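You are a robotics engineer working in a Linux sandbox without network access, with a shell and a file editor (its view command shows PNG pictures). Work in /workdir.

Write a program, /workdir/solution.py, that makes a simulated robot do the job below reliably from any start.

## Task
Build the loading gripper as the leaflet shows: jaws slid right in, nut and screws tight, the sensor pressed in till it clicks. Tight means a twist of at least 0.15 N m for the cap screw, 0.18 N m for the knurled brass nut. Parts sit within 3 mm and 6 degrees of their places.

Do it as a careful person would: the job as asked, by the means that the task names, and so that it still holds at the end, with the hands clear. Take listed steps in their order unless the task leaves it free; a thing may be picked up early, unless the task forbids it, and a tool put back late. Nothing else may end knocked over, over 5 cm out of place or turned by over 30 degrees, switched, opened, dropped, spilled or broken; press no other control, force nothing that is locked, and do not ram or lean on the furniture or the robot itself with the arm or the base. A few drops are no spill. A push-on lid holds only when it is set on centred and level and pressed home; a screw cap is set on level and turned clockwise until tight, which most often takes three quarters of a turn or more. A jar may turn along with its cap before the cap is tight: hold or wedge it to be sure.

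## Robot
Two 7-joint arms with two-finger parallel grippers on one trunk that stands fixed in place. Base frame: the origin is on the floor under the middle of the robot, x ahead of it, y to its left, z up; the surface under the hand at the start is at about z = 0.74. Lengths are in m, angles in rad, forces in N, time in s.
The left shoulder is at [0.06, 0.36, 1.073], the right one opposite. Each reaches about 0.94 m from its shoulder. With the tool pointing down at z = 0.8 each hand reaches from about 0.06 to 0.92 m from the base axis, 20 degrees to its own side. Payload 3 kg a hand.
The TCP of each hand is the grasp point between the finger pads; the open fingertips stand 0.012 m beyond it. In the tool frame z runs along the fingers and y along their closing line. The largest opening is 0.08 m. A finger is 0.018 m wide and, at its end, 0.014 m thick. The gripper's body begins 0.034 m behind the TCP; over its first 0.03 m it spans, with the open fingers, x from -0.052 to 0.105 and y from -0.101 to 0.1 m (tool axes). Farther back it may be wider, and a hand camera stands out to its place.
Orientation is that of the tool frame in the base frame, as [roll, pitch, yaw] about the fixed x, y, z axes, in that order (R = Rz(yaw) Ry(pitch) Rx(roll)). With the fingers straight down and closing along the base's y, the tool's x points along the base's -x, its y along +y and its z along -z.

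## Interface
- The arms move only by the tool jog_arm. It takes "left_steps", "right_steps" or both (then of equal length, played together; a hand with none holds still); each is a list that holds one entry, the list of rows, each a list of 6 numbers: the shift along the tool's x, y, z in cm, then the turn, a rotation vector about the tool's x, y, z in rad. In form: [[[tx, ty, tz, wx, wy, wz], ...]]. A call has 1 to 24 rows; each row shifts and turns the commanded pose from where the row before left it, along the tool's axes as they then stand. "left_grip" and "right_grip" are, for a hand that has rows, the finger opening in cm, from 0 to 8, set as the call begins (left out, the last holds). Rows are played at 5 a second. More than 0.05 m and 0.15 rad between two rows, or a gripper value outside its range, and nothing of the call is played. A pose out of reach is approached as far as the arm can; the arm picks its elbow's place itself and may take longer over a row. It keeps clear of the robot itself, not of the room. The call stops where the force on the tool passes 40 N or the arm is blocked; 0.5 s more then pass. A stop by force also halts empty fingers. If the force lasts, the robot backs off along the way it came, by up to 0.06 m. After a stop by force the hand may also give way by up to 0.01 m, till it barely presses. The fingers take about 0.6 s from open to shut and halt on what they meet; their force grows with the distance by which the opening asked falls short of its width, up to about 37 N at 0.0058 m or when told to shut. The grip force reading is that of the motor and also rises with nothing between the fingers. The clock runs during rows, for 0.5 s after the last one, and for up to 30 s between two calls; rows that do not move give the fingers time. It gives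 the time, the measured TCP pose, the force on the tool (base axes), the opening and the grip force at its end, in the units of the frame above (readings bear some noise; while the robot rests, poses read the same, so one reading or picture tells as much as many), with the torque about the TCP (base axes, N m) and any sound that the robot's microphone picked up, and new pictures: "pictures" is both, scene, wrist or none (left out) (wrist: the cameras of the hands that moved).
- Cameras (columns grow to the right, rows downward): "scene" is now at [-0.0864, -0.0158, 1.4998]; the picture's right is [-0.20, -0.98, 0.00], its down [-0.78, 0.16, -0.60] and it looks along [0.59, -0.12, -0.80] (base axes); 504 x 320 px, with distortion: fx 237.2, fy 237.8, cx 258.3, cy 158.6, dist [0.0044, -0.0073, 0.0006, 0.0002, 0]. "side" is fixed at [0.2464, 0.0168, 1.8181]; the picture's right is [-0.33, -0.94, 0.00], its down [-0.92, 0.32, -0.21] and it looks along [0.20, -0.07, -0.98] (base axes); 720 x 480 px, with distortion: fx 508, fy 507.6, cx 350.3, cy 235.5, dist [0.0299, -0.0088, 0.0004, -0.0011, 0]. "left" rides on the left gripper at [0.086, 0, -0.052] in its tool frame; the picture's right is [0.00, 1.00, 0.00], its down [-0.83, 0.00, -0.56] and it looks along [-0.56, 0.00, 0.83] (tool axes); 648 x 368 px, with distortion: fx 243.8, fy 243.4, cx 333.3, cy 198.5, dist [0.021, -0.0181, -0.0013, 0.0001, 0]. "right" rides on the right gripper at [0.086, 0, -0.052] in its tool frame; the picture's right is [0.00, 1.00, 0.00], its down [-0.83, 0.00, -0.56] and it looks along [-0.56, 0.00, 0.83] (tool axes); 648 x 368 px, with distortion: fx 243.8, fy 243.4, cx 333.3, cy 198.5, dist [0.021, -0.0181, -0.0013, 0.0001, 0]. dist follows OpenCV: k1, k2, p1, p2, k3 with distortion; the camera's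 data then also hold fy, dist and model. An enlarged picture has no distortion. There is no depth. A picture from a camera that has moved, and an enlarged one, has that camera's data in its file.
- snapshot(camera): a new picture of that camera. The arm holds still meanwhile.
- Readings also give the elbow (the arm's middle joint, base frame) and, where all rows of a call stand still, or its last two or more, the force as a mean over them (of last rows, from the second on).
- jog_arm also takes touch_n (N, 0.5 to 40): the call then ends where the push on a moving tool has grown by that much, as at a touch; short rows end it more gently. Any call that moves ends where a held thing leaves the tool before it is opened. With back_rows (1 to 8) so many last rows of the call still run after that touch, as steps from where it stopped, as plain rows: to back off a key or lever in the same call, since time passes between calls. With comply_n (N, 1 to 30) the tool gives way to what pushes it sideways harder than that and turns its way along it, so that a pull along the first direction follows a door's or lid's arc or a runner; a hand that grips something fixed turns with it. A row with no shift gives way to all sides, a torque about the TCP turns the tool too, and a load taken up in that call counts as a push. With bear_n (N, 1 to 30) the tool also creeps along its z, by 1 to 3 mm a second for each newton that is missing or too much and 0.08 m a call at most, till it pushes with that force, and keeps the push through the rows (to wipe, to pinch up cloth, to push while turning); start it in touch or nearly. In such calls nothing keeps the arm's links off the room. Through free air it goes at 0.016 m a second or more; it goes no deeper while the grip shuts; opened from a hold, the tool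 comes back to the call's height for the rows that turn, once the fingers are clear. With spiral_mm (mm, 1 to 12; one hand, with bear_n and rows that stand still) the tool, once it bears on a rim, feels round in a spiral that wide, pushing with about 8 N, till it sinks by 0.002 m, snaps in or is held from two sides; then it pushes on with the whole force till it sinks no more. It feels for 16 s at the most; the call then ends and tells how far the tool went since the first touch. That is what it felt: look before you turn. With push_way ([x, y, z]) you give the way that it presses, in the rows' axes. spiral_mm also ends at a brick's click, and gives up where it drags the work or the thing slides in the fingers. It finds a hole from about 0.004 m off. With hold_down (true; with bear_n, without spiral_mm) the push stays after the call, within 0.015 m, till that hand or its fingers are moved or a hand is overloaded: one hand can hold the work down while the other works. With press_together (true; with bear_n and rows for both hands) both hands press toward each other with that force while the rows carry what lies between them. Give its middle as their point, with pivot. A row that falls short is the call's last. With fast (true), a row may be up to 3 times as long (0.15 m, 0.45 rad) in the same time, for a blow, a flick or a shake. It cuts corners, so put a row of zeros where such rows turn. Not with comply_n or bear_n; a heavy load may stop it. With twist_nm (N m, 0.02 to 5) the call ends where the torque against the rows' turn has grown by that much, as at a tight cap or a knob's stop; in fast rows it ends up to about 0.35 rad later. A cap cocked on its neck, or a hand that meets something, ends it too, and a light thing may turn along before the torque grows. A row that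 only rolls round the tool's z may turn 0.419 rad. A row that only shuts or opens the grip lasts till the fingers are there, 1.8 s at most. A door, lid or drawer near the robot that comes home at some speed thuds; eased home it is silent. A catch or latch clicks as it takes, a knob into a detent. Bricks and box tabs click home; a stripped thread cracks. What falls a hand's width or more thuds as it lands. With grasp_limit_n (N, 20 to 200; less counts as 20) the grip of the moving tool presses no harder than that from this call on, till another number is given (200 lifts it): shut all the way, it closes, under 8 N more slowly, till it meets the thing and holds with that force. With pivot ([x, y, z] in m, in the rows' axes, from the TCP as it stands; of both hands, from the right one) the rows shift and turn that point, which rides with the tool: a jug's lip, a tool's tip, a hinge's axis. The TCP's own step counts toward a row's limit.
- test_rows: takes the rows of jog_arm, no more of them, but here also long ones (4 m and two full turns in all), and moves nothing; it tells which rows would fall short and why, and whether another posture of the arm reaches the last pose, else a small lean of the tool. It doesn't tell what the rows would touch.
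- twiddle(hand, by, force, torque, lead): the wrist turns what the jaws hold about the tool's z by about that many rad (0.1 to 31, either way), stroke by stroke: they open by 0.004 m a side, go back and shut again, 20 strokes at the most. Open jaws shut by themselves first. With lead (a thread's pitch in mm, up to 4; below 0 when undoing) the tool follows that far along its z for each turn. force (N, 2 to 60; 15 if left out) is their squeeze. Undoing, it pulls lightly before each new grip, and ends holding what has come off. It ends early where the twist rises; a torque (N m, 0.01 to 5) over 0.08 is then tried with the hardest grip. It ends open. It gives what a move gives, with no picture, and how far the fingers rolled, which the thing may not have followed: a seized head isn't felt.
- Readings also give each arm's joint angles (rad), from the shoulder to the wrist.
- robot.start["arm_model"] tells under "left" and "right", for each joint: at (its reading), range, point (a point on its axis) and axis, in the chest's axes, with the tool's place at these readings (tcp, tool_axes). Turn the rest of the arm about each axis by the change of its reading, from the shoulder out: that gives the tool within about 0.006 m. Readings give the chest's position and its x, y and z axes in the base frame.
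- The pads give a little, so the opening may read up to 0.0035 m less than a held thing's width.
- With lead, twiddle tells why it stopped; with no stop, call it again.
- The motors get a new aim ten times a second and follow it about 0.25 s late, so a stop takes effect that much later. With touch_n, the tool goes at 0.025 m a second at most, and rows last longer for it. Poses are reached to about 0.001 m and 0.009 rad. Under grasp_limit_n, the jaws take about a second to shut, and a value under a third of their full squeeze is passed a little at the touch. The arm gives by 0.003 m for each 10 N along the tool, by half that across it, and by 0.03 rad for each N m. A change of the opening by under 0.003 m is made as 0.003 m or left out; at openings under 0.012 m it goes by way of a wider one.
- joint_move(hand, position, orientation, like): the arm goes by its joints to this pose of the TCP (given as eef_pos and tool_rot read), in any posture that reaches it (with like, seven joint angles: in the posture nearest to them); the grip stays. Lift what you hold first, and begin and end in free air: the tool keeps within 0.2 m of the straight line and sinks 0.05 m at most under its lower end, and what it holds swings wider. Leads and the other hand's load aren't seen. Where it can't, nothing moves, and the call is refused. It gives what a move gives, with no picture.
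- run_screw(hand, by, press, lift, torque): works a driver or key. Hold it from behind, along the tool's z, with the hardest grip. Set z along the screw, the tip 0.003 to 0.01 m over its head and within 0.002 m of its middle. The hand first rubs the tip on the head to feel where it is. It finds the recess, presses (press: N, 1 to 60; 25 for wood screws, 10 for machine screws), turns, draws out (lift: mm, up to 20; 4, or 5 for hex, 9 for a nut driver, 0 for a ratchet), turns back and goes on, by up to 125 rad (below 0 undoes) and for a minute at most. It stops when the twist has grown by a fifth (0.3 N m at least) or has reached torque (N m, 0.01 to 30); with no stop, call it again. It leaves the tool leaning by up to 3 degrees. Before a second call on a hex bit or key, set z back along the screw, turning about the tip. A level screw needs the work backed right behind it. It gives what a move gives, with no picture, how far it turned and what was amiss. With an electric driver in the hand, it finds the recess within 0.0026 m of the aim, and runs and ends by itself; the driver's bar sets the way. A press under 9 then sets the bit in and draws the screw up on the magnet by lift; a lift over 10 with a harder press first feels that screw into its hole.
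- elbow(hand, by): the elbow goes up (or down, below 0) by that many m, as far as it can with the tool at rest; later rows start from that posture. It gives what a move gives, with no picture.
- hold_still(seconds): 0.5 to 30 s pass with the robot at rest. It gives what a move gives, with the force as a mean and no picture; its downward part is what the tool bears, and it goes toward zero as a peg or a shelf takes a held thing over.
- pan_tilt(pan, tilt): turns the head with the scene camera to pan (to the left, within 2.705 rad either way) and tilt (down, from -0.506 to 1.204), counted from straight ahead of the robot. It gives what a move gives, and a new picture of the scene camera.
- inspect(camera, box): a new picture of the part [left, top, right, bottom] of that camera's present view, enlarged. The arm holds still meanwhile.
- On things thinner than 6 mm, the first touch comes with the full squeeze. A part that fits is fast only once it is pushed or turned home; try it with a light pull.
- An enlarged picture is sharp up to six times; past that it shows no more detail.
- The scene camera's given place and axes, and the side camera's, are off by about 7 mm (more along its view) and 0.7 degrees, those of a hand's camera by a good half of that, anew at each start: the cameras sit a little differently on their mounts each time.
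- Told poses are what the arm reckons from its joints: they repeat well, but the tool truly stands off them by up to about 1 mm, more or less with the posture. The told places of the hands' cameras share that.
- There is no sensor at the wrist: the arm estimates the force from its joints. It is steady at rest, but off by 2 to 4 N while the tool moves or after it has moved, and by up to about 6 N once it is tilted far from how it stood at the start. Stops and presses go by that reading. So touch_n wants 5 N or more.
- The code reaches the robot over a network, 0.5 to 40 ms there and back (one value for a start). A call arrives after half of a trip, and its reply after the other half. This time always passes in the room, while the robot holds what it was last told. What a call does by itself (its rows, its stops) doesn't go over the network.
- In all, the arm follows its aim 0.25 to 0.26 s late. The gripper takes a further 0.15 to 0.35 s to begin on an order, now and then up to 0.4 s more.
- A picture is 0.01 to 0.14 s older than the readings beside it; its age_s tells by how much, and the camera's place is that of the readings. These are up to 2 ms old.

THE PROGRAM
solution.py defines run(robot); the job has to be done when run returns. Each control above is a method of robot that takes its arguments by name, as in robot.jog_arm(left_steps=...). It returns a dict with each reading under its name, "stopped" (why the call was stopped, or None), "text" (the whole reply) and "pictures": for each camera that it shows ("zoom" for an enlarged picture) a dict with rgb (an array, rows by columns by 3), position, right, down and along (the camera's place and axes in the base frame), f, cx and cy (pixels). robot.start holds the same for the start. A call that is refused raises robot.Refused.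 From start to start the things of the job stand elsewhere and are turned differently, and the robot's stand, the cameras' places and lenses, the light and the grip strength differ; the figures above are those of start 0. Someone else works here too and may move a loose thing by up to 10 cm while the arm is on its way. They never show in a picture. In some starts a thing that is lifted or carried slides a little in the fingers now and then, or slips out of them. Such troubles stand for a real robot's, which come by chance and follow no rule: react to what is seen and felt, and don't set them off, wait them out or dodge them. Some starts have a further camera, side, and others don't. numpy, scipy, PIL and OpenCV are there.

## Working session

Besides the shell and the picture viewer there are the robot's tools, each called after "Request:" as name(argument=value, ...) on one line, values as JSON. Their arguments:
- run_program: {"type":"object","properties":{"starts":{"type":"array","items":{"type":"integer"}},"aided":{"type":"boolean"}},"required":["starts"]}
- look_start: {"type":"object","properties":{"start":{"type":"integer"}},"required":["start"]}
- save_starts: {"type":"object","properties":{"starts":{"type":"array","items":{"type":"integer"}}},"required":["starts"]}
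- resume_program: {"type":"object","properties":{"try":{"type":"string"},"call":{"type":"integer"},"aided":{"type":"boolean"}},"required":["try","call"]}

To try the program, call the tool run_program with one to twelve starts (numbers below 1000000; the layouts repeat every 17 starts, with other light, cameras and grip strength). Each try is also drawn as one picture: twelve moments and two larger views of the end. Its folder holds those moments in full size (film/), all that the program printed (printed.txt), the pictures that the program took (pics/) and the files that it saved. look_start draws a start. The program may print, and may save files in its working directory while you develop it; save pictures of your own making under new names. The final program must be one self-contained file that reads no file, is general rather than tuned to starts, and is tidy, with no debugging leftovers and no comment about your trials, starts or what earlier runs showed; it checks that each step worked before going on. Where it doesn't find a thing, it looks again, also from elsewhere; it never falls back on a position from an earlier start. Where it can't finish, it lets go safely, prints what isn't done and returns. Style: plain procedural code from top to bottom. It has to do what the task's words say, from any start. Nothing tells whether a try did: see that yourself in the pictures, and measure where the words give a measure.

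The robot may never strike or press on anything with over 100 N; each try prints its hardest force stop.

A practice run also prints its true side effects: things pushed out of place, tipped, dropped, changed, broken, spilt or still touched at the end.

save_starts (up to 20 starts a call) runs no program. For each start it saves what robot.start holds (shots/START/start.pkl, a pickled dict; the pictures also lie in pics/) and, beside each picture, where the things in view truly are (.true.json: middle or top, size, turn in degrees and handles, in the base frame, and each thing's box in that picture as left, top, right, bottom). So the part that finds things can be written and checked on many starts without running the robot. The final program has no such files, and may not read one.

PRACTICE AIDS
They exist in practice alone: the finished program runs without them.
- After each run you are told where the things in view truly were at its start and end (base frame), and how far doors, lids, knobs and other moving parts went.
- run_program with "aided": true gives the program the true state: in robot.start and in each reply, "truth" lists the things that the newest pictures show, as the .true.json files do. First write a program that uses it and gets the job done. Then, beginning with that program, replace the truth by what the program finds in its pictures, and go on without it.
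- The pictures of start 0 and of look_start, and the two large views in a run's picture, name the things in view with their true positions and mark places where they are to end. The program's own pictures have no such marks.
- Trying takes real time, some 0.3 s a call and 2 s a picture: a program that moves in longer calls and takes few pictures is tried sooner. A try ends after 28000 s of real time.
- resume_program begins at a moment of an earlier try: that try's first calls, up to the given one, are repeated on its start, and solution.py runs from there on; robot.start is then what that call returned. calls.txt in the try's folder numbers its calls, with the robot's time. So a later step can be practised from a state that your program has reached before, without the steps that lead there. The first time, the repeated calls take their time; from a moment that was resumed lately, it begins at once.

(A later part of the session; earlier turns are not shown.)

View /workdir/v/a.png

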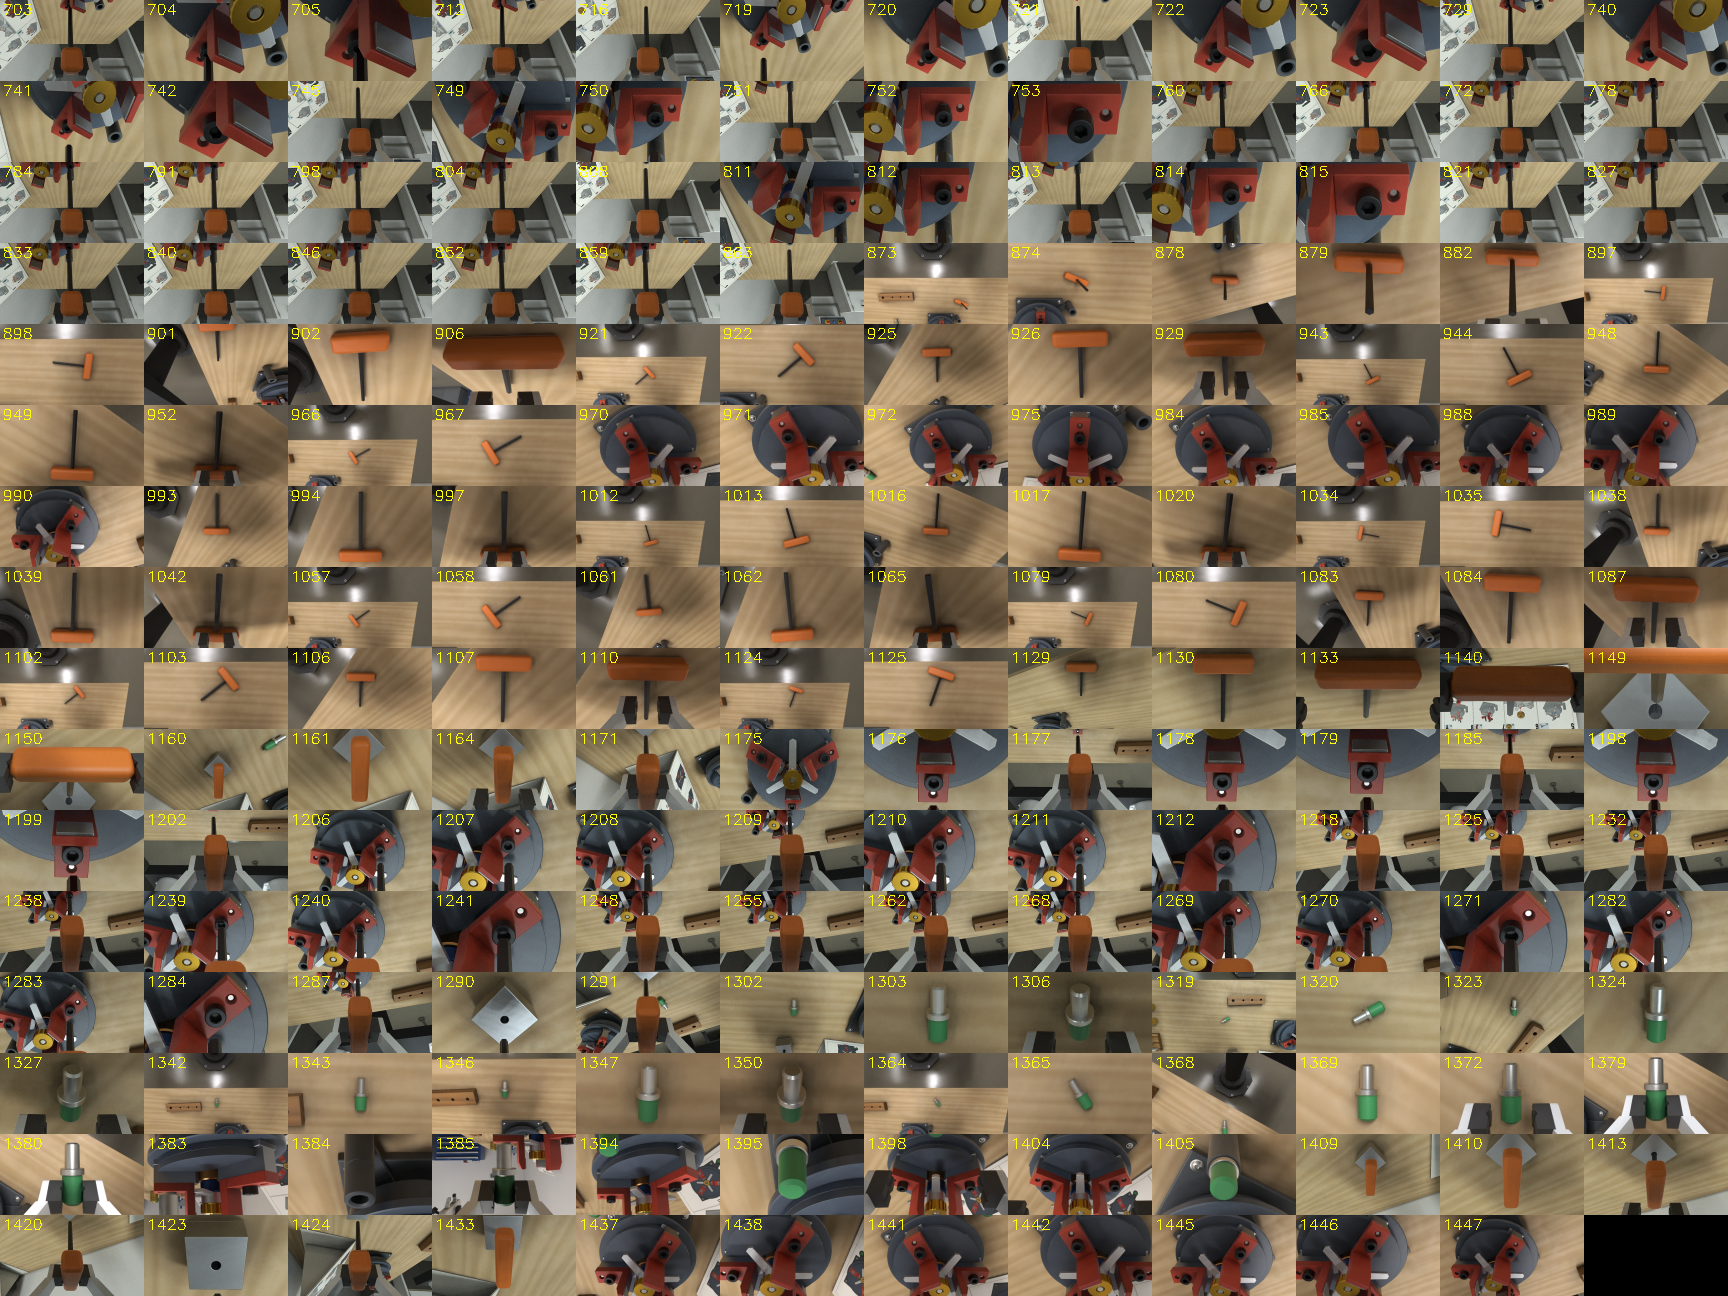

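Request:
run_program(starts=[99,100,101,102,103,104,105,108,110,112], aided=false)

```text
start 99: the program ran to its end; ended at 1588 s after 1008 calls; force stops 0; side effects: none; picture: runs/057_start99/film.png
truly, at the start (base frame, m): base jaw middle [0.679, 0.237, 0.757], turned 152.0 degrees; gripper finger middle [0.703, 0.123, 0.765], turned 79.0 degrees; base jaw middle [0.64, 0.338, 0.757], turned -52.0 degrees; gripper finger middle [0.725, 0.181, 0.765], turned -2.0 degrees; base jaw middle [0.749, 0.345, 0.757], turned -51.0 degrees; gripper finger middle [0.447, 0.091, 0.765], turned -141.0 degrees; bronze ring middle [0.545, 0.219, 0.752], turned -79.0 degrees; blue buffer middle [0.438, 0.263, 0.747], turned 5.0 degrees; pusher star middle [0.454, -0.004, 0.747], turned 31.0 degrees; cap screw middle [0.599, -0.071, 0.745], turned -140.0 degrees; cap screw middle [0.406, -0.105, 0.745], turned 151.0 degrees; cap screw middle [0.495, -0.104, 0.745], turned -129.0 degrees; knurled brass nut middle [0.459, -0.197, 0.746], turned 48.0 degrees; green sensor middle [0.668, -0.307, 0.749], turned 35.0 degrees; cross-handled hex key middle [0.712, -0.098, 0.798], turned -57.0 degrees; screw rack middle [0.56, -0.19, 0.754], turned -90.0 degrees
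truly, at the end (base frame, m): base jaw middle [0.631, 0.044, 0.813], turned -61.0 degrees; gripper finger middle [0.631, 0.043, 0.848], turned -60.0 degrees; base jaw middle [0.631, 0.116, 0.813], turned 59.0 degrees; gripper finger middle [0.566, 0.08, 0.848], turned 179.0 degrees; base jaw middle [0.568, 0.08, 0.813], turned 179.0 degrees; gripper finger middle [0.632, 0.118, 0.848], turned 60.0 degrees; bronze ring middle [0.61, 0.08, 0.808], turned -136.0 degrees; blue buffer middle [0.61, 0.08, 0.827], turned -8.0 degrees; pusher star middle [0.605, 0.089, 0.84], turned 30.0 degrees; cap screw middle [0.633, 0.039, 0.828], turned 159.0 degrees; cap screw middle [0.634, 0.121, 0.828], turned 1.0 degrees; cap screw middle [0.562, 0.08, 0.828], turned 79.0 degrees; knurled brass nut middle [0.61, 0.08, 0.853], turned 68.0 degrees; green sensor middle [0.559, 0.168, 0.801], turned 162.0 degrees; plated sleeve middle [0.475, -0.61, 0.769], turned -16.0 degrees; plated sleeve middle [0.547, -0.61, 0.769], turned 95.0 degrees
Trouble: it does not go down.
Trouble: the ring is not where it was.
Trouble: the jaw is not where it was.
Trouble: the finger slipped out of the left hand.
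The loading gripper is built.

start 100: the program ran to its end; ended at 1431 s after 913 calls; force stops 0; side effects: none; picture: runs/057_start100/film.png
truly, at the start (base frame, m): base jaw middle [0.572, 0.258, 0.757], turned -153.0 degrees; gripper finger middle [0.682, 0.122, 0.765], turned 97.0 degrees; base jaw middle [0.388, 0.295, 0.757], turned 155.0 degrees; gripper finger middle [0.49, 0.181, 0.765], turned 138.0 degrees; base jaw middle [0.454, 0.455, 0.757], turned -10.0 degrees; gripper finger middle [0.615, 0.139, 0.765], turned -32.0 degrees; bronze ring middle [0.671, 0.261, 0.752], turned 127.0 degrees; blue buffer middle [0.522, 0.322, 0.747], turned -17.0 degrees; pusher star middle [0.42, 0.073, 0.747], turned 145.0 degrees; cap screw middle [0.637, -0.129, 0.745], turned -139.0 degrees; cap screw middle [0.404, -0.174, 0.745], turned 160.0 degrees; cap screw middle [0.563, -0.228, 0.746], turned 175.0 degrees; knurled brass nut middle [0.396, -0.284, 0.746], turned -59.0 degrees; green sensor middle [0.546, -0.369, 0.749], turned -162.0 degrees; cross-handled hex key middle [0.659, -0.22, 0.798], turned -75.0 degrees; screw rack middle [0.51, -0.24, 0.754], turned -90.0 degrees
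truly, at the end (base frame, m): base jaw middle [0.581, 0.066, 0.813], turned 59.0 degrees; gripper finger middle [0.581, -0.008, 0.848], turned -60.0 degrees; base jaw middle [0.58, -0.006, 0.813], turned -61.0 degrees; gripper finger middle [0.582, 0.068, 0.848], turned 59.0 degrees; base jaw middle [0.518, 0.03, 0.813], turned 180.0 degrees; gripper finger middle [0.516, 0.03, 0.848], turned 179.0 degrees; bronze ring middle [0.56, 0.03, 0.808], turned 105.0 degrees; blue buffer middle [0.56, 0.03, 0.827], turned -46.0 degrees; pusher star middle [0.555, 0.039, 0.84], turned 29.0 degrees; cap screw middle [0.583, -0.011, 0.828], turned 155.0 degrees; cap screw middle [0.584, 0.071, 0.828], turned -18.0 degrees; cap screw middle [0.512, 0.03, 0.828], turned 59.0 degrees; knurled brass nut middle [0.56, 0.03, 0.853], turned -25.0 degrees; green sensor middle [0.509, 0.118, 0.801], turned 123.0 degrees; plated sleeve middle [0.425, -0.66, 0.769], turned -16.0 degrees; plated sleeve middle [0.497, -0.66, 0.769], turned 95.0 degrees
Trouble: the jaw is not where it was.
Trouble: the robot refused joint_move: it found no way there; nothing moved.
Trouble: the right hand has no clear way there.
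The loading gripper is built.

start 101: the program ran to its end; ended at 1532 s after 1039 calls; force stops 0; side effects: none; picture: runs/057_start101/film.png
truly, at the start (base frame, m): base jaw middle [0.406, 0.193, 0.757], turned -170.0 degrees; gripper finger middle [0.384, 0.413, 0.765], turned 119.0 degrees; base jaw middle [0.46, 0.289, 0.757], turned 178.0 degrees; gripper finger middle [0.564, 0.314, 0.765], turned -55.0 degrees; base jaw middle [0.48, 0.369, 0.757], turned 82.0 degrees; gripper finger middle [0.709, 0.323, 0.765], turned 16.0 degrees; bronze ring middle [0.482, 0.158, 0.752], turned 74.0 degrees; blue buffer middle [0.468, 0.102, 0.747], turned 62.0 degrees; pusher star middle [0.376, -0.053, 0.747], turned 157.0 degrees; cap screw middle [0.56, -0.159, 0.745], turned -105.0 degrees; cap screw middle [0.477, -0.109, 0.763], turned -79.0 degrees; cap screw middle [0.496, -0.286, 0.745], turned 135.0 degrees; knurled brass nut middle [0.482, -0.391, 0.746], turned 89.0 degrees; green sensor middle [0.647, -0.354, 0.749], turned 154.0 degrees; cross-handled hex key middle [0.639, -0.154, 0.798], turned -114.0 degrees; screw rack middle [0.482, -0.133, 0.754], turned -79.0 degrees
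truly, at the end (base frame, m): base jaw middle [0.581, -0.006, 0.813], turned -61.0 degrees; gripper finger middle [0.516, 0.03, 0.848], turned 179.0 degrees; base jaw middle [0.518, 0.03, 0.813], turned 179.0 degrees; gripper finger middle [0.582, 0.067, 0.848], turned 59.0 degrees; base jaw middle [0.581, 0.066, 0.813], turned 59.0 degrees; gripper finger middle [0.582, -0.008, 0.848], turned -62.0 degrees; bronze ring middle [0.56, 0.03, 0.808], turned 104.0 degrees; blue buffer middle [0.56, 0.03, 0.827], turned 40.0 degrees; pusher star middle [0.555, 0.021, 0.84], turned 150.0 degrees; cap screw middle [0.584, -0.011, 0.828], turned 152.0 degrees; cap screw middle [0.584, 0.071, 0.828], turned 165.0 degrees; cap screw middle [0.512, 0.03, 0.828], turned 101.0 degrees; knurled brass nut middle [0.56, 0.03, 0.853], turned 117.0 degrees; green sensor middle [0.509, 0.118, 0.801], turned -168.0 degrees; plated sleeve middle [0.425, -0.66, 0.769], turned -16.0 degrees; plated sleeve middle [0.497, -0.66, 0.769], turned 95.0 degrees
Trouble: the jaw has slid in the fingers.
Trouble: the nut slipped out of the right hand.
Trouble: the jaw is not to be seen in its place.
Trouble: the jaw is not to be seen in its place.
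Trouble: the jaw is not to be seen in its place.
Trouble: the finger slipped out of the left hand.
Trouble: the key has slid in the fingers.
Trouble: the key has slid in the fingers.
Trouble: the sensor has slid in the fingers.
The loading gripper is built.

start 102: the program ran to its end; ended at 1406 s after 903 calls; force stops 0; side effects: none; picture: runs/057_start102/film.png
truly, at the start (base frame, m): base jaw middle [0.61, 0.056, 0.757], turned 103.0 degrees; gripper finger middle [0.346, 0.01, 0.765], turned -73.0 degrees; base jaw middle [0.527, 0.054, 0.757], turned 45.0 degrees; gripper finger middle [0.441, 0.242, 0.765], turned -120.0 degrees; base jaw middle [0.513, 0.163, 0.757], turned -36.0 degrees; gripper finger middle [0.522, 0.292, 0.765], turned -138.0 degrees; bronze ring middle [0.522, -0.184, 0.752], turned 47.0 degrees; blue buffer middle [0.384, 0.171, 0.747], turned -87.0 degrees; pusher star middle [0.42, -0.188, 0.747], turned -148.0 degrees; cap screw middle [0.588, -0.203, 0.745], turned 140.0 degrees; cap screw middle [0.414, -0.303, 0.745], turned 37.0 degrees; cap screw middle [0.562, -0.339, 0.745], turned 153.0 degrees; knurled brass nut middle [0.442, -0.463, 0.746], turned 117.0 degrees; green sensor middle [0.565, -0.5, 0.749], turned 10.0 degrees; cross-handled hex key middle [0.652, -0.345, 0.798], turned -83.0 degrees; screw rack middle [0.51, -0.34, 0.754], turned -90.0 degrees
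truly, at the end (base frame, m): base jaw middle [0.518, -0.07, 0.813], turned 179.0 degrees; gripper finger middle [0.516, -0.07, 0.848], turned 179.0 degrees; base jaw middle [0.581, -0.106, 0.813], turned -61.0 degrees; gripper finger middle [0.582, -0.108, 0.848], turned -61.0 degrees; base jaw middle [0.581, -0.034, 0.813], turned 59.0 degrees; gripper finger middle [0.582, -0.032, 0.848], turned 60.0 degrees; bronze ring middle [0.56, -0.07, 0.808], turned 48.0 degrees; blue buffer middle [0.56, -0.07, 0.827], turned -117.0 degrees; pusher star middle [0.57, -0.07, 0.84], turned -90.0 degrees; cap screw middle [0.584, -0.111, 0.828], turned -154.0 degrees; cap screw middle [0.584, -0.028, 0.828], turned -35.0 degrees; cap screw middle [0.512, -0.07, 0.828], turned 49.0 degrees; knurled brass nut middle [0.56, -0.07, 0.853], turned 177.0 degrees; green sensor middle [0.509, 0.018, 0.801], turned 152.0 degrees; screw rack middle [0.51, -0.34, 0.754], turned -90.0 degrees; cross-handled hex key middle [0.654, -0.346, 0.799], turned -83.0 degrees
The loading gripper is built.

start 103: the program ran to its end; ended at 1343 s after 913 calls; force stops 0; side effects: none; picture: runs/057_start103/film.png
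truly, at the start (base frame, m): base jaw middle [0.539, 0.157, 0.757], turned -8.0 degrees; gripper finger middle [0.377, -0.058, 0.765], turned -38.0 degrees; base jaw middle [0.629, 0.215, 0.757], turned 20.0 degrees; gripper finger middle [0.423, 0.118, 0.765], turned -130.0 degrees; base jaw middle [0.531, 0.312, 0.757], turned 8.0 degrees; gripper finger middle [0.417, 0.189, 0.765], turned -171.0 degrees; bronze ring middle [0.528, 0.233, 0.752], turned 86.0 degrees; blue buffer middle [0.297, 0.086, 0.747], turned 153.0 degrees; pusher star middle [0.472, -0.126, 0.747], turned 3.0 degrees; cap screw middle [0.38, -0.196, 0.745], turned -62.0 degrees; cap screw middle [0.52, -0.226, 0.746], turned 42.0 degrees; cap screw middle [0.364, -0.386, 0.745], turned 150.0 degrees; knurled brass nut middle [0.352, -0.259, 0.746], turned 121.0 degrees; green sensor middle [0.514, -0.464, 0.749], turned 54.0 degrees; cross-handled hex key middle [0.579, -0.168, 0.798], turned -83.0 degrees; key stand middle [0.579, -0.168, 0.76], turned -83.0 degrees
truly, at the end (base frame, m): base jaw middle [0.468, -0.02, 0.813], turned 179.0 degrees; gripper finger middle [0.532, 0.018, 0.848], turned 59.0 degrees; base jaw middle [0.531, -0.056, 0.813], turned -61.0 degrees; gripper finger middle [0.465, -0.02, 0.848], turned 179.0 degrees; base jaw middle [0.531, 0.016, 0.813], turned 59.0 degrees; gripper finger middle [0.532, -0.058, 0.848], turned -61.0 degrees; bronze ring middle [0.51, -0.02, 0.808], turned 101.0 degrees; blue buffer middle [0.51, -0.02, 0.827], turned 121.0 degrees; pusher star middle [0.505, -0.011, 0.84], turned 29.0 degrees; cap screw middle [0.534, 0.021, 0.828], turned -48.0 degrees; cap screw middle [0.534, -0.061, 0.828], turned 154.0 degrees;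 cap screw middle [0.462, -0.02, 0.828], turned 83.0 degrees; knurled brass nut middle [0.51, -0.02, 0.853], turned 155.0 degrees; green sensor middle [0.459, 0.068, 0.801], turned 154.0 degrees; screw rack middle [0.46, -0.29, 0.754], turned -90.0 degrees; plated sleeve middle [0.375, -0.71, 0.769], turned -16.0 degrees
Trouble: the jaw slipped out of the left hand.
Trouble: the jaw has slid in the fingers.
Trouble: the key has slid in the fingers.
Trouble: the sensor has slid in the fingers.
The loading gripper is built.

start 104: the program ran to its end; ended at 1347 s after 923 calls; force stops 1, the hardest at 40 N; side effects: none; picture: runs/057_start104/film.png
truly, at the start (base frame, m): base jaw middle [0.441, 0.103, 0.757], turned -15.0 degrees; gripper finger middle [0.641, 0.115, 0.765], turned -172.0 degrees; base jaw middle [0.428, 0.168, 0.757], turned -25.0 degrees; gripper finger middle [0.425, 0.287, 0.765], turned -16.0 degrees; base jaw middle [0.548, 0.266, 0.757], turned -43.0 degrees; gripper finger middle [0.319, 0.264, 0.765], turned 126.0 degrees; bronze ring middle [0.295, 0.073, 0.752], turned -139.0 degrees; blue buffer middle [0.532, 0.122, 0.747], turned 102.0 degrees; pusher star middle [0.326, -0.278, 0.747], turned 58.0 degrees; cap screw middle [0.379, -0.053, 0.745], turned -105.0 degrees; cap screw middle [0.39, -0.121, 0.745], turned 19.0 degrees; cap screw middle [0.568, -0.284, 0.745], turned 99.0 degrees; knurled brass nut middle [0.405, -0.391, 0.746], turned 74.0 degrees; green sensor middle [0.46, -0.352, 0.771], turned -90.0 degrees; cross-handled hex key middle [0.633, -0.251, 0.798], turned -115.0 degrees; screw rack middle [0.46, -0.29, 0.754], turned -90.0 degrees
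truly, at the end (base frame, m): base jaw middle [0.531, -0.056, 0.813], turned -61.0 degrees; gripper finger middle [0.532, 0.019, 0.848], turned 58.0 degrees; base jaw middle [0.468, -0.02, 0.813], turned 179.0 degrees; gripper finger middle [0.466, -0.02, 0.848], turned 179.0 degrees; base jaw middle [0.531, 0.017, 0.813], turned 59.0 degrees; gripper finger middle [0.532, -0.058, 0.848], turned -60.0 degrees; bronze ring middle [0.51, -0.02, 0.808], turned 173.0 degrees; blue buffer middle [0.51, -0.02, 0.827], turned 115.0 degrees; pusher star middle [0.505, -0.028, 0.84], turned 151.0 degrees; cap screw middle [0.534, 0.022, 0.828], turned -62.0 degrees; cap screw middle [0.462, -0.02, 0.828], turned 114.0 degrees; cap screw middle [0.534, -0.061, 0.828], turned -121.0 degrees; knurled brass nut middle [0.51, -0.02, 0.853], turned 98.0 degrees; green sensor middle [0.459, 0.068, 0.801], turned -30.0 degrees; screw rack middle [0.46, -0.29, 0.754], turned -90.0 degrees; plated sleeve middle [0.375, -0.71, 0.769], turned -16.0 degrees
Trouble: the jaw sticks in its slot.
Trouble: the jaw sticks in its slot.
Trouble: the star is not where it was.
Trouble: the screw slipped out of the right hand.
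The loading gripper is built.

start 105: the program ran to its end; ended at 1395 s after 898 calls; force stops 0; side effects: none; picture: runs/057_start105/film.png
truly, at the start (base frame, m): base jaw middle [0.641, 0.177, 0.757], turned -14.0 degrees; gripper finger middle [0.715, 0.382, 0.765], turned -167.0 degrees; base jaw middle [0.559, 0.26, 0.757], turned 139.0 degrees; gripper finger middle [0.485, 0.207, 0.765], turned -114.0 degrees; base jaw middle [0.713, 0.456, 0.757], turned -78.0 degrees; gripper finger middle [0.484, 0.412, 0.765], turned 161.0 degrees; bronze ring middle [0.586, 0.434, 0.752], turned 11.0 degrees; blue buffer middle [0.705, 0.208, 0.747], turned 62.0 degrees; pusher star middle [0.455, 0.095, 0.747], turned 0.0 degrees; cap screw middle [0.71, -0.098, 0.745], turned -106.0 degrees; cap screw middle [0.611, -0.043, 0.745], turned 132.0 degrees; cap screw middle [0.647, -0.183, 0.745], turned -136.0 degrees; knurled brass nut middle [0.498, -0.29, 0.746], turned -168.0 degrees; green sensor middle [0.67, -0.275, 0.749], turned -92.0 degrees; cross-handled hex key middle [0.735, -0.178, 0.798], turned -107.0 degrees; screw rack middle [0.56, -0.19, 0.754], turned -90.0 degrees
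truly, at the end (base frame, m): base jaw middle [0.631, 0.044, 0.813], turned -61.0 degrees; gripper finger middle [0.566, 0.08, 0.848], turned 179.0 degrees; base jaw middle [0.631, 0.117, 0.813], turned 59.0 degrees; gripper finger middle [0.632, 0.042, 0.848], turned -61.0 degrees; base jaw middle [0.568, 0.08, 0.813], turned 179.0 degrees; gripper finger middle [0.632, 0.119, 0.848], turned 59.0 degrees; bronze ring middle [0.61, 0.08, 0.808], turned -30.0 degrees; blue buffer middle [0.61, 0.08, 0.827], turned -19.0 degrees; pusher star middle [0.62, 0.08, 0.84], turned -91.0 degrees; cap screw middle [0.634, 0.039, 0.828], turned -156.0 degrees; cap screw middle [0.634, 0.122, 0.828], turned -6.0 degrees; cap screw middle [0.562, 0.08, 0.828], turned 63.0 degrees; knurled brass nut middle [0.61, 0.08, 0.853], turned -141.0 degrees; green sensor middle [0.559, 0.168, 0.801], turned 163.0 degrees; plated sleeve middle [0.475, -0.61, 0.769], turned -16.0 degrees; plated sleeve middle [0.547, -0.61, 0.769], turned 95.0 degrees
Trouble: the left hand has no clear way there.
The loading gripper is built.

start 108: the program ran to its end; ended at 1542 s after 984 calls; force stops 0; side effects: none; picture: runs/057_start108/film.png
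truly, at the start (base frame, m): base jaw middle [0.627, 0.225, 0.757], turned 115.0 degrees; gripper finger middle [0.593, -0.064, 0.765], turned -29.0 degrees; base jaw middle [0.342, 0.261, 0.757], turned 112.0 degrees; gripper finger middle [0.616, 0.314, 0.765], turned -178.0 degrees; base jaw middle [0.404, 0.431, 0.757], turned 88.0 degrees; gripper finger middle [0.662, 0.148, 0.765], turned 169.0 degrees; bronze ring middle [0.486, -0.09, 0.752], turned -116.0 degrees; blue buffer middle [0.381, -0.042, 0.747], turned -143.0 degrees; pusher star middle [0.413, -0.321, 0.747], turned 169.0 degrees; cap screw middle [0.582, -0.126, 0.745], turned 10.0 degrees; cap screw middle [0.458, -0.215, 0.745], turned 120.0 degrees; cap screw middle [0.616, -0.29, 0.745], turned -46.0 degrees; knurled brass nut middle [0.412, -0.247, 0.746], turned 2.0 degrees; green sensor middle [0.718, -0.293, 0.749], turned 15.0 degrees; cross-handled hex key middle [0.685, -0.189, 0.798], turned -98.0 degrees; key stand middle [0.685, -0.189, 0.76], turned -98.0 degrees
truly, at the end (base frame, m): base jaw middle [0.581, 0.066, 0.813], turned 59.0 degrees; gripper finger middle [0.582, -0.008, 0.848], turned -61.0 degrees; base jaw middle [0.58, -0.006, 0.813], turned -61.0 degrees; gripper finger middle [0.582, 0.068, 0.848], turned 60.0 degrees; base jaw middle [0.518, 0.03, 0.813], turned -179.0 degrees; gripper finger middle [0.516, 0.029, 0.848], turned 180.0 degrees; bronze ring middle [0.56, 0.03, 0.808], turned -105.0 degrees; blue buffer middle [0.56, 0.03, 0.827], turned -113.0 degrees; pusher star middle [0.555, 0.021, 0.84], turned 150.0 degrees; cap screw middle [0.584, 0.071, 0.828], turned -59.0 degrees; cap screw middle [0.583, -0.011, 0.828], turned -143.0 degrees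; cap screw middle [0.512, 0.03, 0.828], turned 43.0 degrees; knurled brass nut middle [0.56, 0.03, 0.853], turned 21.0 degrees; green sensor middle [0.509, 0.118, 0.801], turned 86.0 degrees; plated sleeve middle [0.425, -0.66, 0.769], turned -16.0 degrees; plated sleeve middle [0.497, -0.66, 0.769], turned 95.0 degrees
Trouble: the jaw is not where it was.
Trouble: the finger slipped out of the right hand.
Trouble: the finger slipped out of the right hand.
Trouble: the finger slipped out of the right hand.
The loading gripper is built.

start 110: the program ran to its end; ended at 2068 s after 1210 calls; force stops 0; side effects: none; picture: runs/057_start110/film.png
truly, at the start (base frame, m): base jaw middle [0.626, 0.256, 0.757], turned -42.0 degrees; gripper finger middle [0.538, 0.435, 0.765], turned -135.0 degrees; base jaw middle [0.718, 0.33, 0.757], turned 149.0 degrees; gripper finger middle [0.606, 0.077, 0.765], turned -167.0 degrees; base jaw middle [0.811, 0.437, 0.757], turned 122.0 degrees; gripper finger middle [0.603, 0.335, 0.765], turned 97.0 degrees; bronze ring middle [0.722, 0.265, 0.752], turned -158.0 degrees; blue buffer middle [0.722, 0.497, 0.747], turned -33.0 degrees; pusher star middle [0.67, -0.044, 0.747], turned -90.0 degrees; cap screw middle [0.632, -0.169, 0.745], turned 103.0 degrees; cap screw middle [0.543, -0.118, 0.763], turned -88.0 degrees; cap screw middle [0.756, -0.174, 0.745], turned -175.0 degrees; knurled brass nut middle [0.645, -0.371, 0.746], turned -25.0 degrees; green sensor middle [0.694, -0.165, 0.749], turned 69.0 degrees; screw rack middle [0.544, -0.143, 0.754], turned -88.0 degrees; cross-handled hex key middle [0.836, -0.196, 0.798], turned -81.0 degrees
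truly, at the end (base frame, m): base jaw middle [0.668, 0.08, 0.813], turned 179.0 degrees; gripper finger middle [0.666, 0.08, 0.848], turned 179.0 degrees; base jaw middle [0.731, 0.117, 0.813], turned 59.0 degrees; gripper finger middle [0.731, 0.042, 0.848], turned -60.0 degrees; base jaw middle [0.731, 0.044, 0.813], turned -61.0 degrees; gripper finger middle [0.732, 0.119, 0.848], turned 59.0 degrees; bronze ring middle [0.71, 0.08, 0.808], turned -156.0 degrees; blue buffer middle [0.71, 0.08, 0.827], turned -77.0 degrees; pusher star middle [0.705, 0.071, 0.84], turned 150.0 degrees; cap screw middle [0.662, 0.08, 0.828], turned 77.0 degrees; cap screw middle [0.734, 0.122, 0.828], turned 152.0 degrees; cap screw middle [0.734, 0.039, 0.828], turned -168.0 degrees; knurled brass nut middle [0.71, 0.08, 0.853], turned 23.0 degrees; green sensor middle [0.659, 0.168, 0.801], turned 155.0 degrees; plated sleeve middle [0.575, -0.61, 0.769], turned -16.0 degrees; plated sleeve middle [0.575, -0.68, 0.769], turned -53.0 degrees
Trouble: the jaw slipped out of the left hand.
Trouble: the jaw slipped out of the left hand.
Trouble: the jaw slipped out of the left hand.
Trouble: the finger has slid in the fingers.
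Trouble: the key has slid in the fingers.
Trouble: the key has slid in the fingers.
Trouble: the key has slid in the fingers.
Trouble: the key has slid in the fingers.
The loading gripper is built.

start 112: the program ran to its end; ended at 1359 s after 911 calls; force stops 0; side effects: none; picture: runs/057_start112/film.png
truly, at the start (base frame, m): base jaw middle [0.579, 0.121, 0.757], turned 106.0 degrees; gripper finger middle [0.472, 0.133, 0.765], turned -101.0 degrees; base jaw middle [0.545, 0.241, 0.757], turned 180.0 degrees; gripper finger middle [0.447, 0.35, 0.765], turned 141.0 degrees; base jaw middle [0.413, 0.229, 0.757], turned -14.0 degrees; gripper finger middle [0.655, 0.385, 0.765], turned 123.0 degrees; bronze ring middle [0.302, 0.058, 0.752], turned 31.0 degrees; blue buffer middle [0.326, 0.147, 0.747], turned 20.0 degrees; pusher star middle [0.338, -0.073, 0.747], turned -35.0 degrees; cap screw middle [0.342, 0.001, 0.745], turned 157.0 degrees; cap screw middle [0.474, -0.158, 0.763], turned -79.0 degrees; cap screw middle [0.365, -0.268, 0.746], turned 178.0 degrees; knurled brass nut middle [0.364, -0.178, 0.746], turned -123.0 degrees; green sensor middle [0.451, -0.321, 0.749], turned 161.0 degrees; cross-handled hex key middle [0.638, -0.225, 0.798], turned -80.0 degrees; screw rack middle [0.479, -0.182, 0.754], turned -79.0 degrees
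truly, at the end (base frame, m): base jaw middle [0.53, -0.056, 0.813], turned -61.0 degrees; gripper finger middle [0.466, -0.021, 0.848], turned 179.0 degrees; base jaw middle [0.531, 0.016, 0.813], turned 59.0 degrees; gripper finger middle [0.531, -0.058, 0.848], turned -59.0 degrees; base jaw middle [0.468, -0.02, 0.813], turned 180.0 degrees; gripper finger middle [0.532, 0.018, 0.848], turned 59.0 degrees; bronze ring middle [0.51, -0.02, 0.808], turned -15.0 degrees; blue buffer middle [0.51, -0.02, 0.827], turned -9.0 degrees; pusher star middle [0.505, -0.011, 0.84], turned 30.0 degrees; cap screw middle [0.533, -0.061, 0.828], turned -142.0 degrees; cap screw middle [0.534, 0.021, 0.828], turned 141.0 degrees; cap screw middle [0.462, -0.02, 0.828], turned 61.0 degrees; knurled brass nut middle [0.51, -0.02, 0.853], turned -96.0 degrees; green sensor middle [0.459, 0.068, 0.801], turned 94.0 degrees; plated sleeve middle [0.375, -0.71, 0.769], turned -16.0 degrees; plated sleeve middle [0.447, -0.71, 0.769], turned 95.0 degrees
Trouble: the jaw slipped out of the right hand.
Trouble: the finger slipped out of the left hand.
The loading gripper is built.
```

```bash
cd /workdir && cmp solution.py runs/057_start99/solution.py && cmp solution.py runs/056_start89/solution.py && echo "same file as tested"; for p in "slipped out" "has slid" "sticks in" "is built" "Stopped at"; do echo "$p: $(cat runs/05[67]_start*/printed.txt | grep -c "$p") in $(grep -l "$p" runs/05[67]_start*/printed.txt | wc -l) tries"; done; grep -n -E "note\(|say\(|show\(|keep\(|checkpoint|pickle|open\(|truth|traceback|imwrite|start [0-9]" solution.py | grep -v "def open_spot" | head; sed -n 1,22p solution.py; tail -32 solution.py
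```

```text
same file as tested
slipped out: 16 in 10 tries
has slid: 16 in 4 tries
sticks in: 6 in 5 tries
is built: 20 in 20 tries
Stopped at: 0 in 0 tries
import cv2
import numpy as np
from scipy.optimize import least_squares
from scipy.spatial import ConvexHull, cKDTree
from scipy.spatial.transform import Rotation

MM = 0.001
DEG = np.pi / 180
X, Y, Z = np.eye(3)


# ---------------------------------------------------------------- poses (4 x 4 matrices)

def shift(x=0.0, y=0.0, z=0.0):
    pose = np.eye(4)
    pose[:3, 3] = x, y, z
    return pose


def turn(rotvec):
    pose = np.eye(4)
    pose[:3, :3] = cv2.Rodrigues(np.array(rotvec, float))[0]


def leave():
    """Leaves nothing in the hands and takes them out of the way."""
    for hand, (thing, _) in list(state['held'].items()):
        if thing['kind'] == 'key' and thing['puts'] < 5 and things_of('stand'):
            return_key()
        else:
            put_down(hand)
    for hand in HANDS:
        travel(hand, parking(hand))


def work(steps):
    for i, (name, *step) in enumerate(steps):
        try:
            persist(*step)
        except Trouble as trouble:
            print(f'Stopped at {name}: {trouble}. Not done: {", ".join(step[0] for step in steps[i:])}.')
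            for hand in HANDS:
                persist(2, lift_clear, hand)
            return
    print('The loading gripper is built.')


def run(robot):
    begin(robot)
    try:
        work(STEPS)
        persist(3, leave)
    except Trouble as trouble:
        print(f'The hands could not be cleared away: {trouble}.')
```

View /workdir/runs/057_start110/film.png

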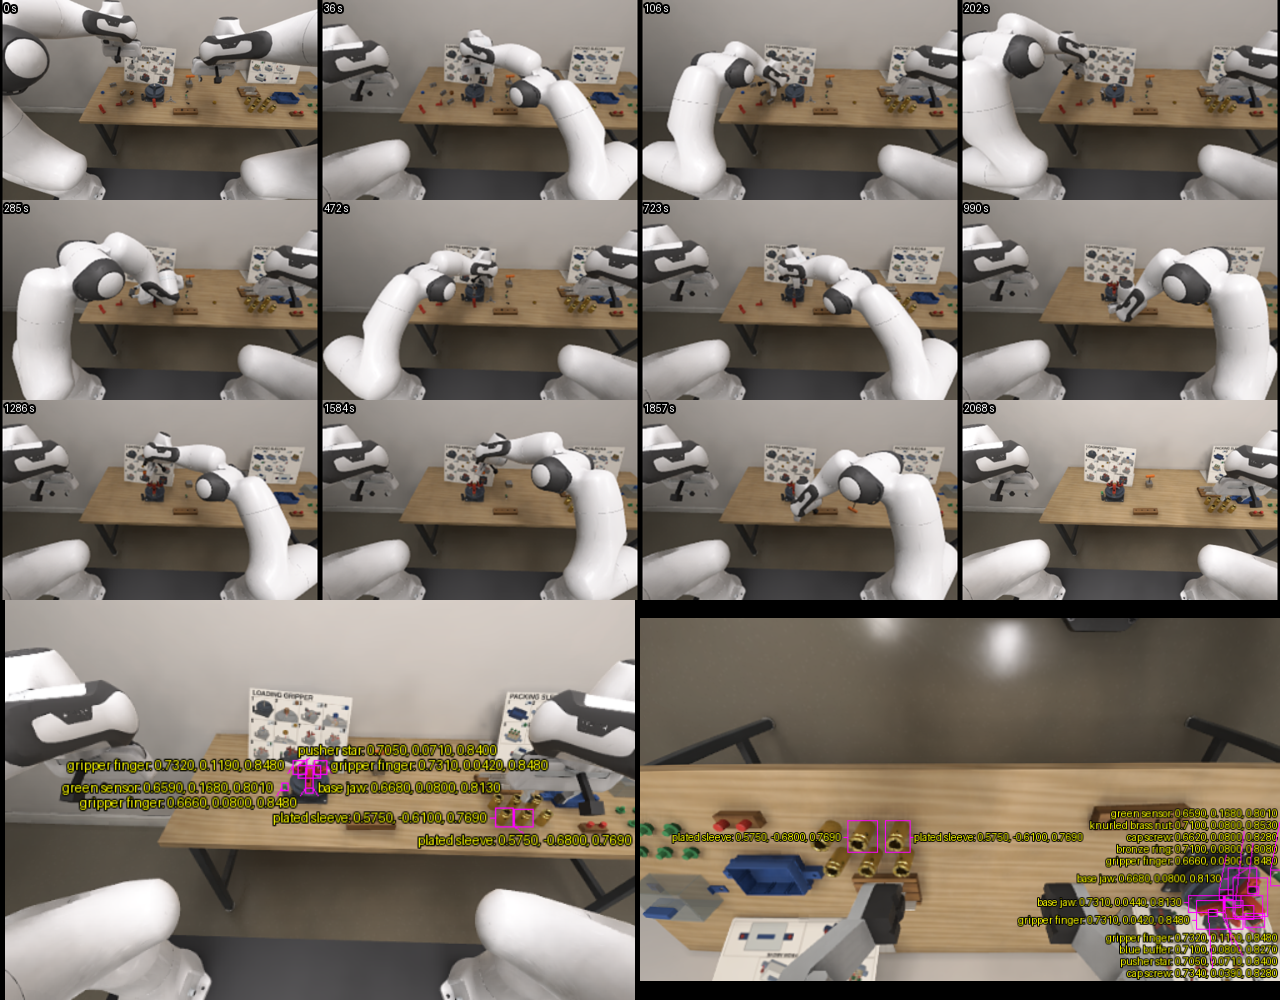

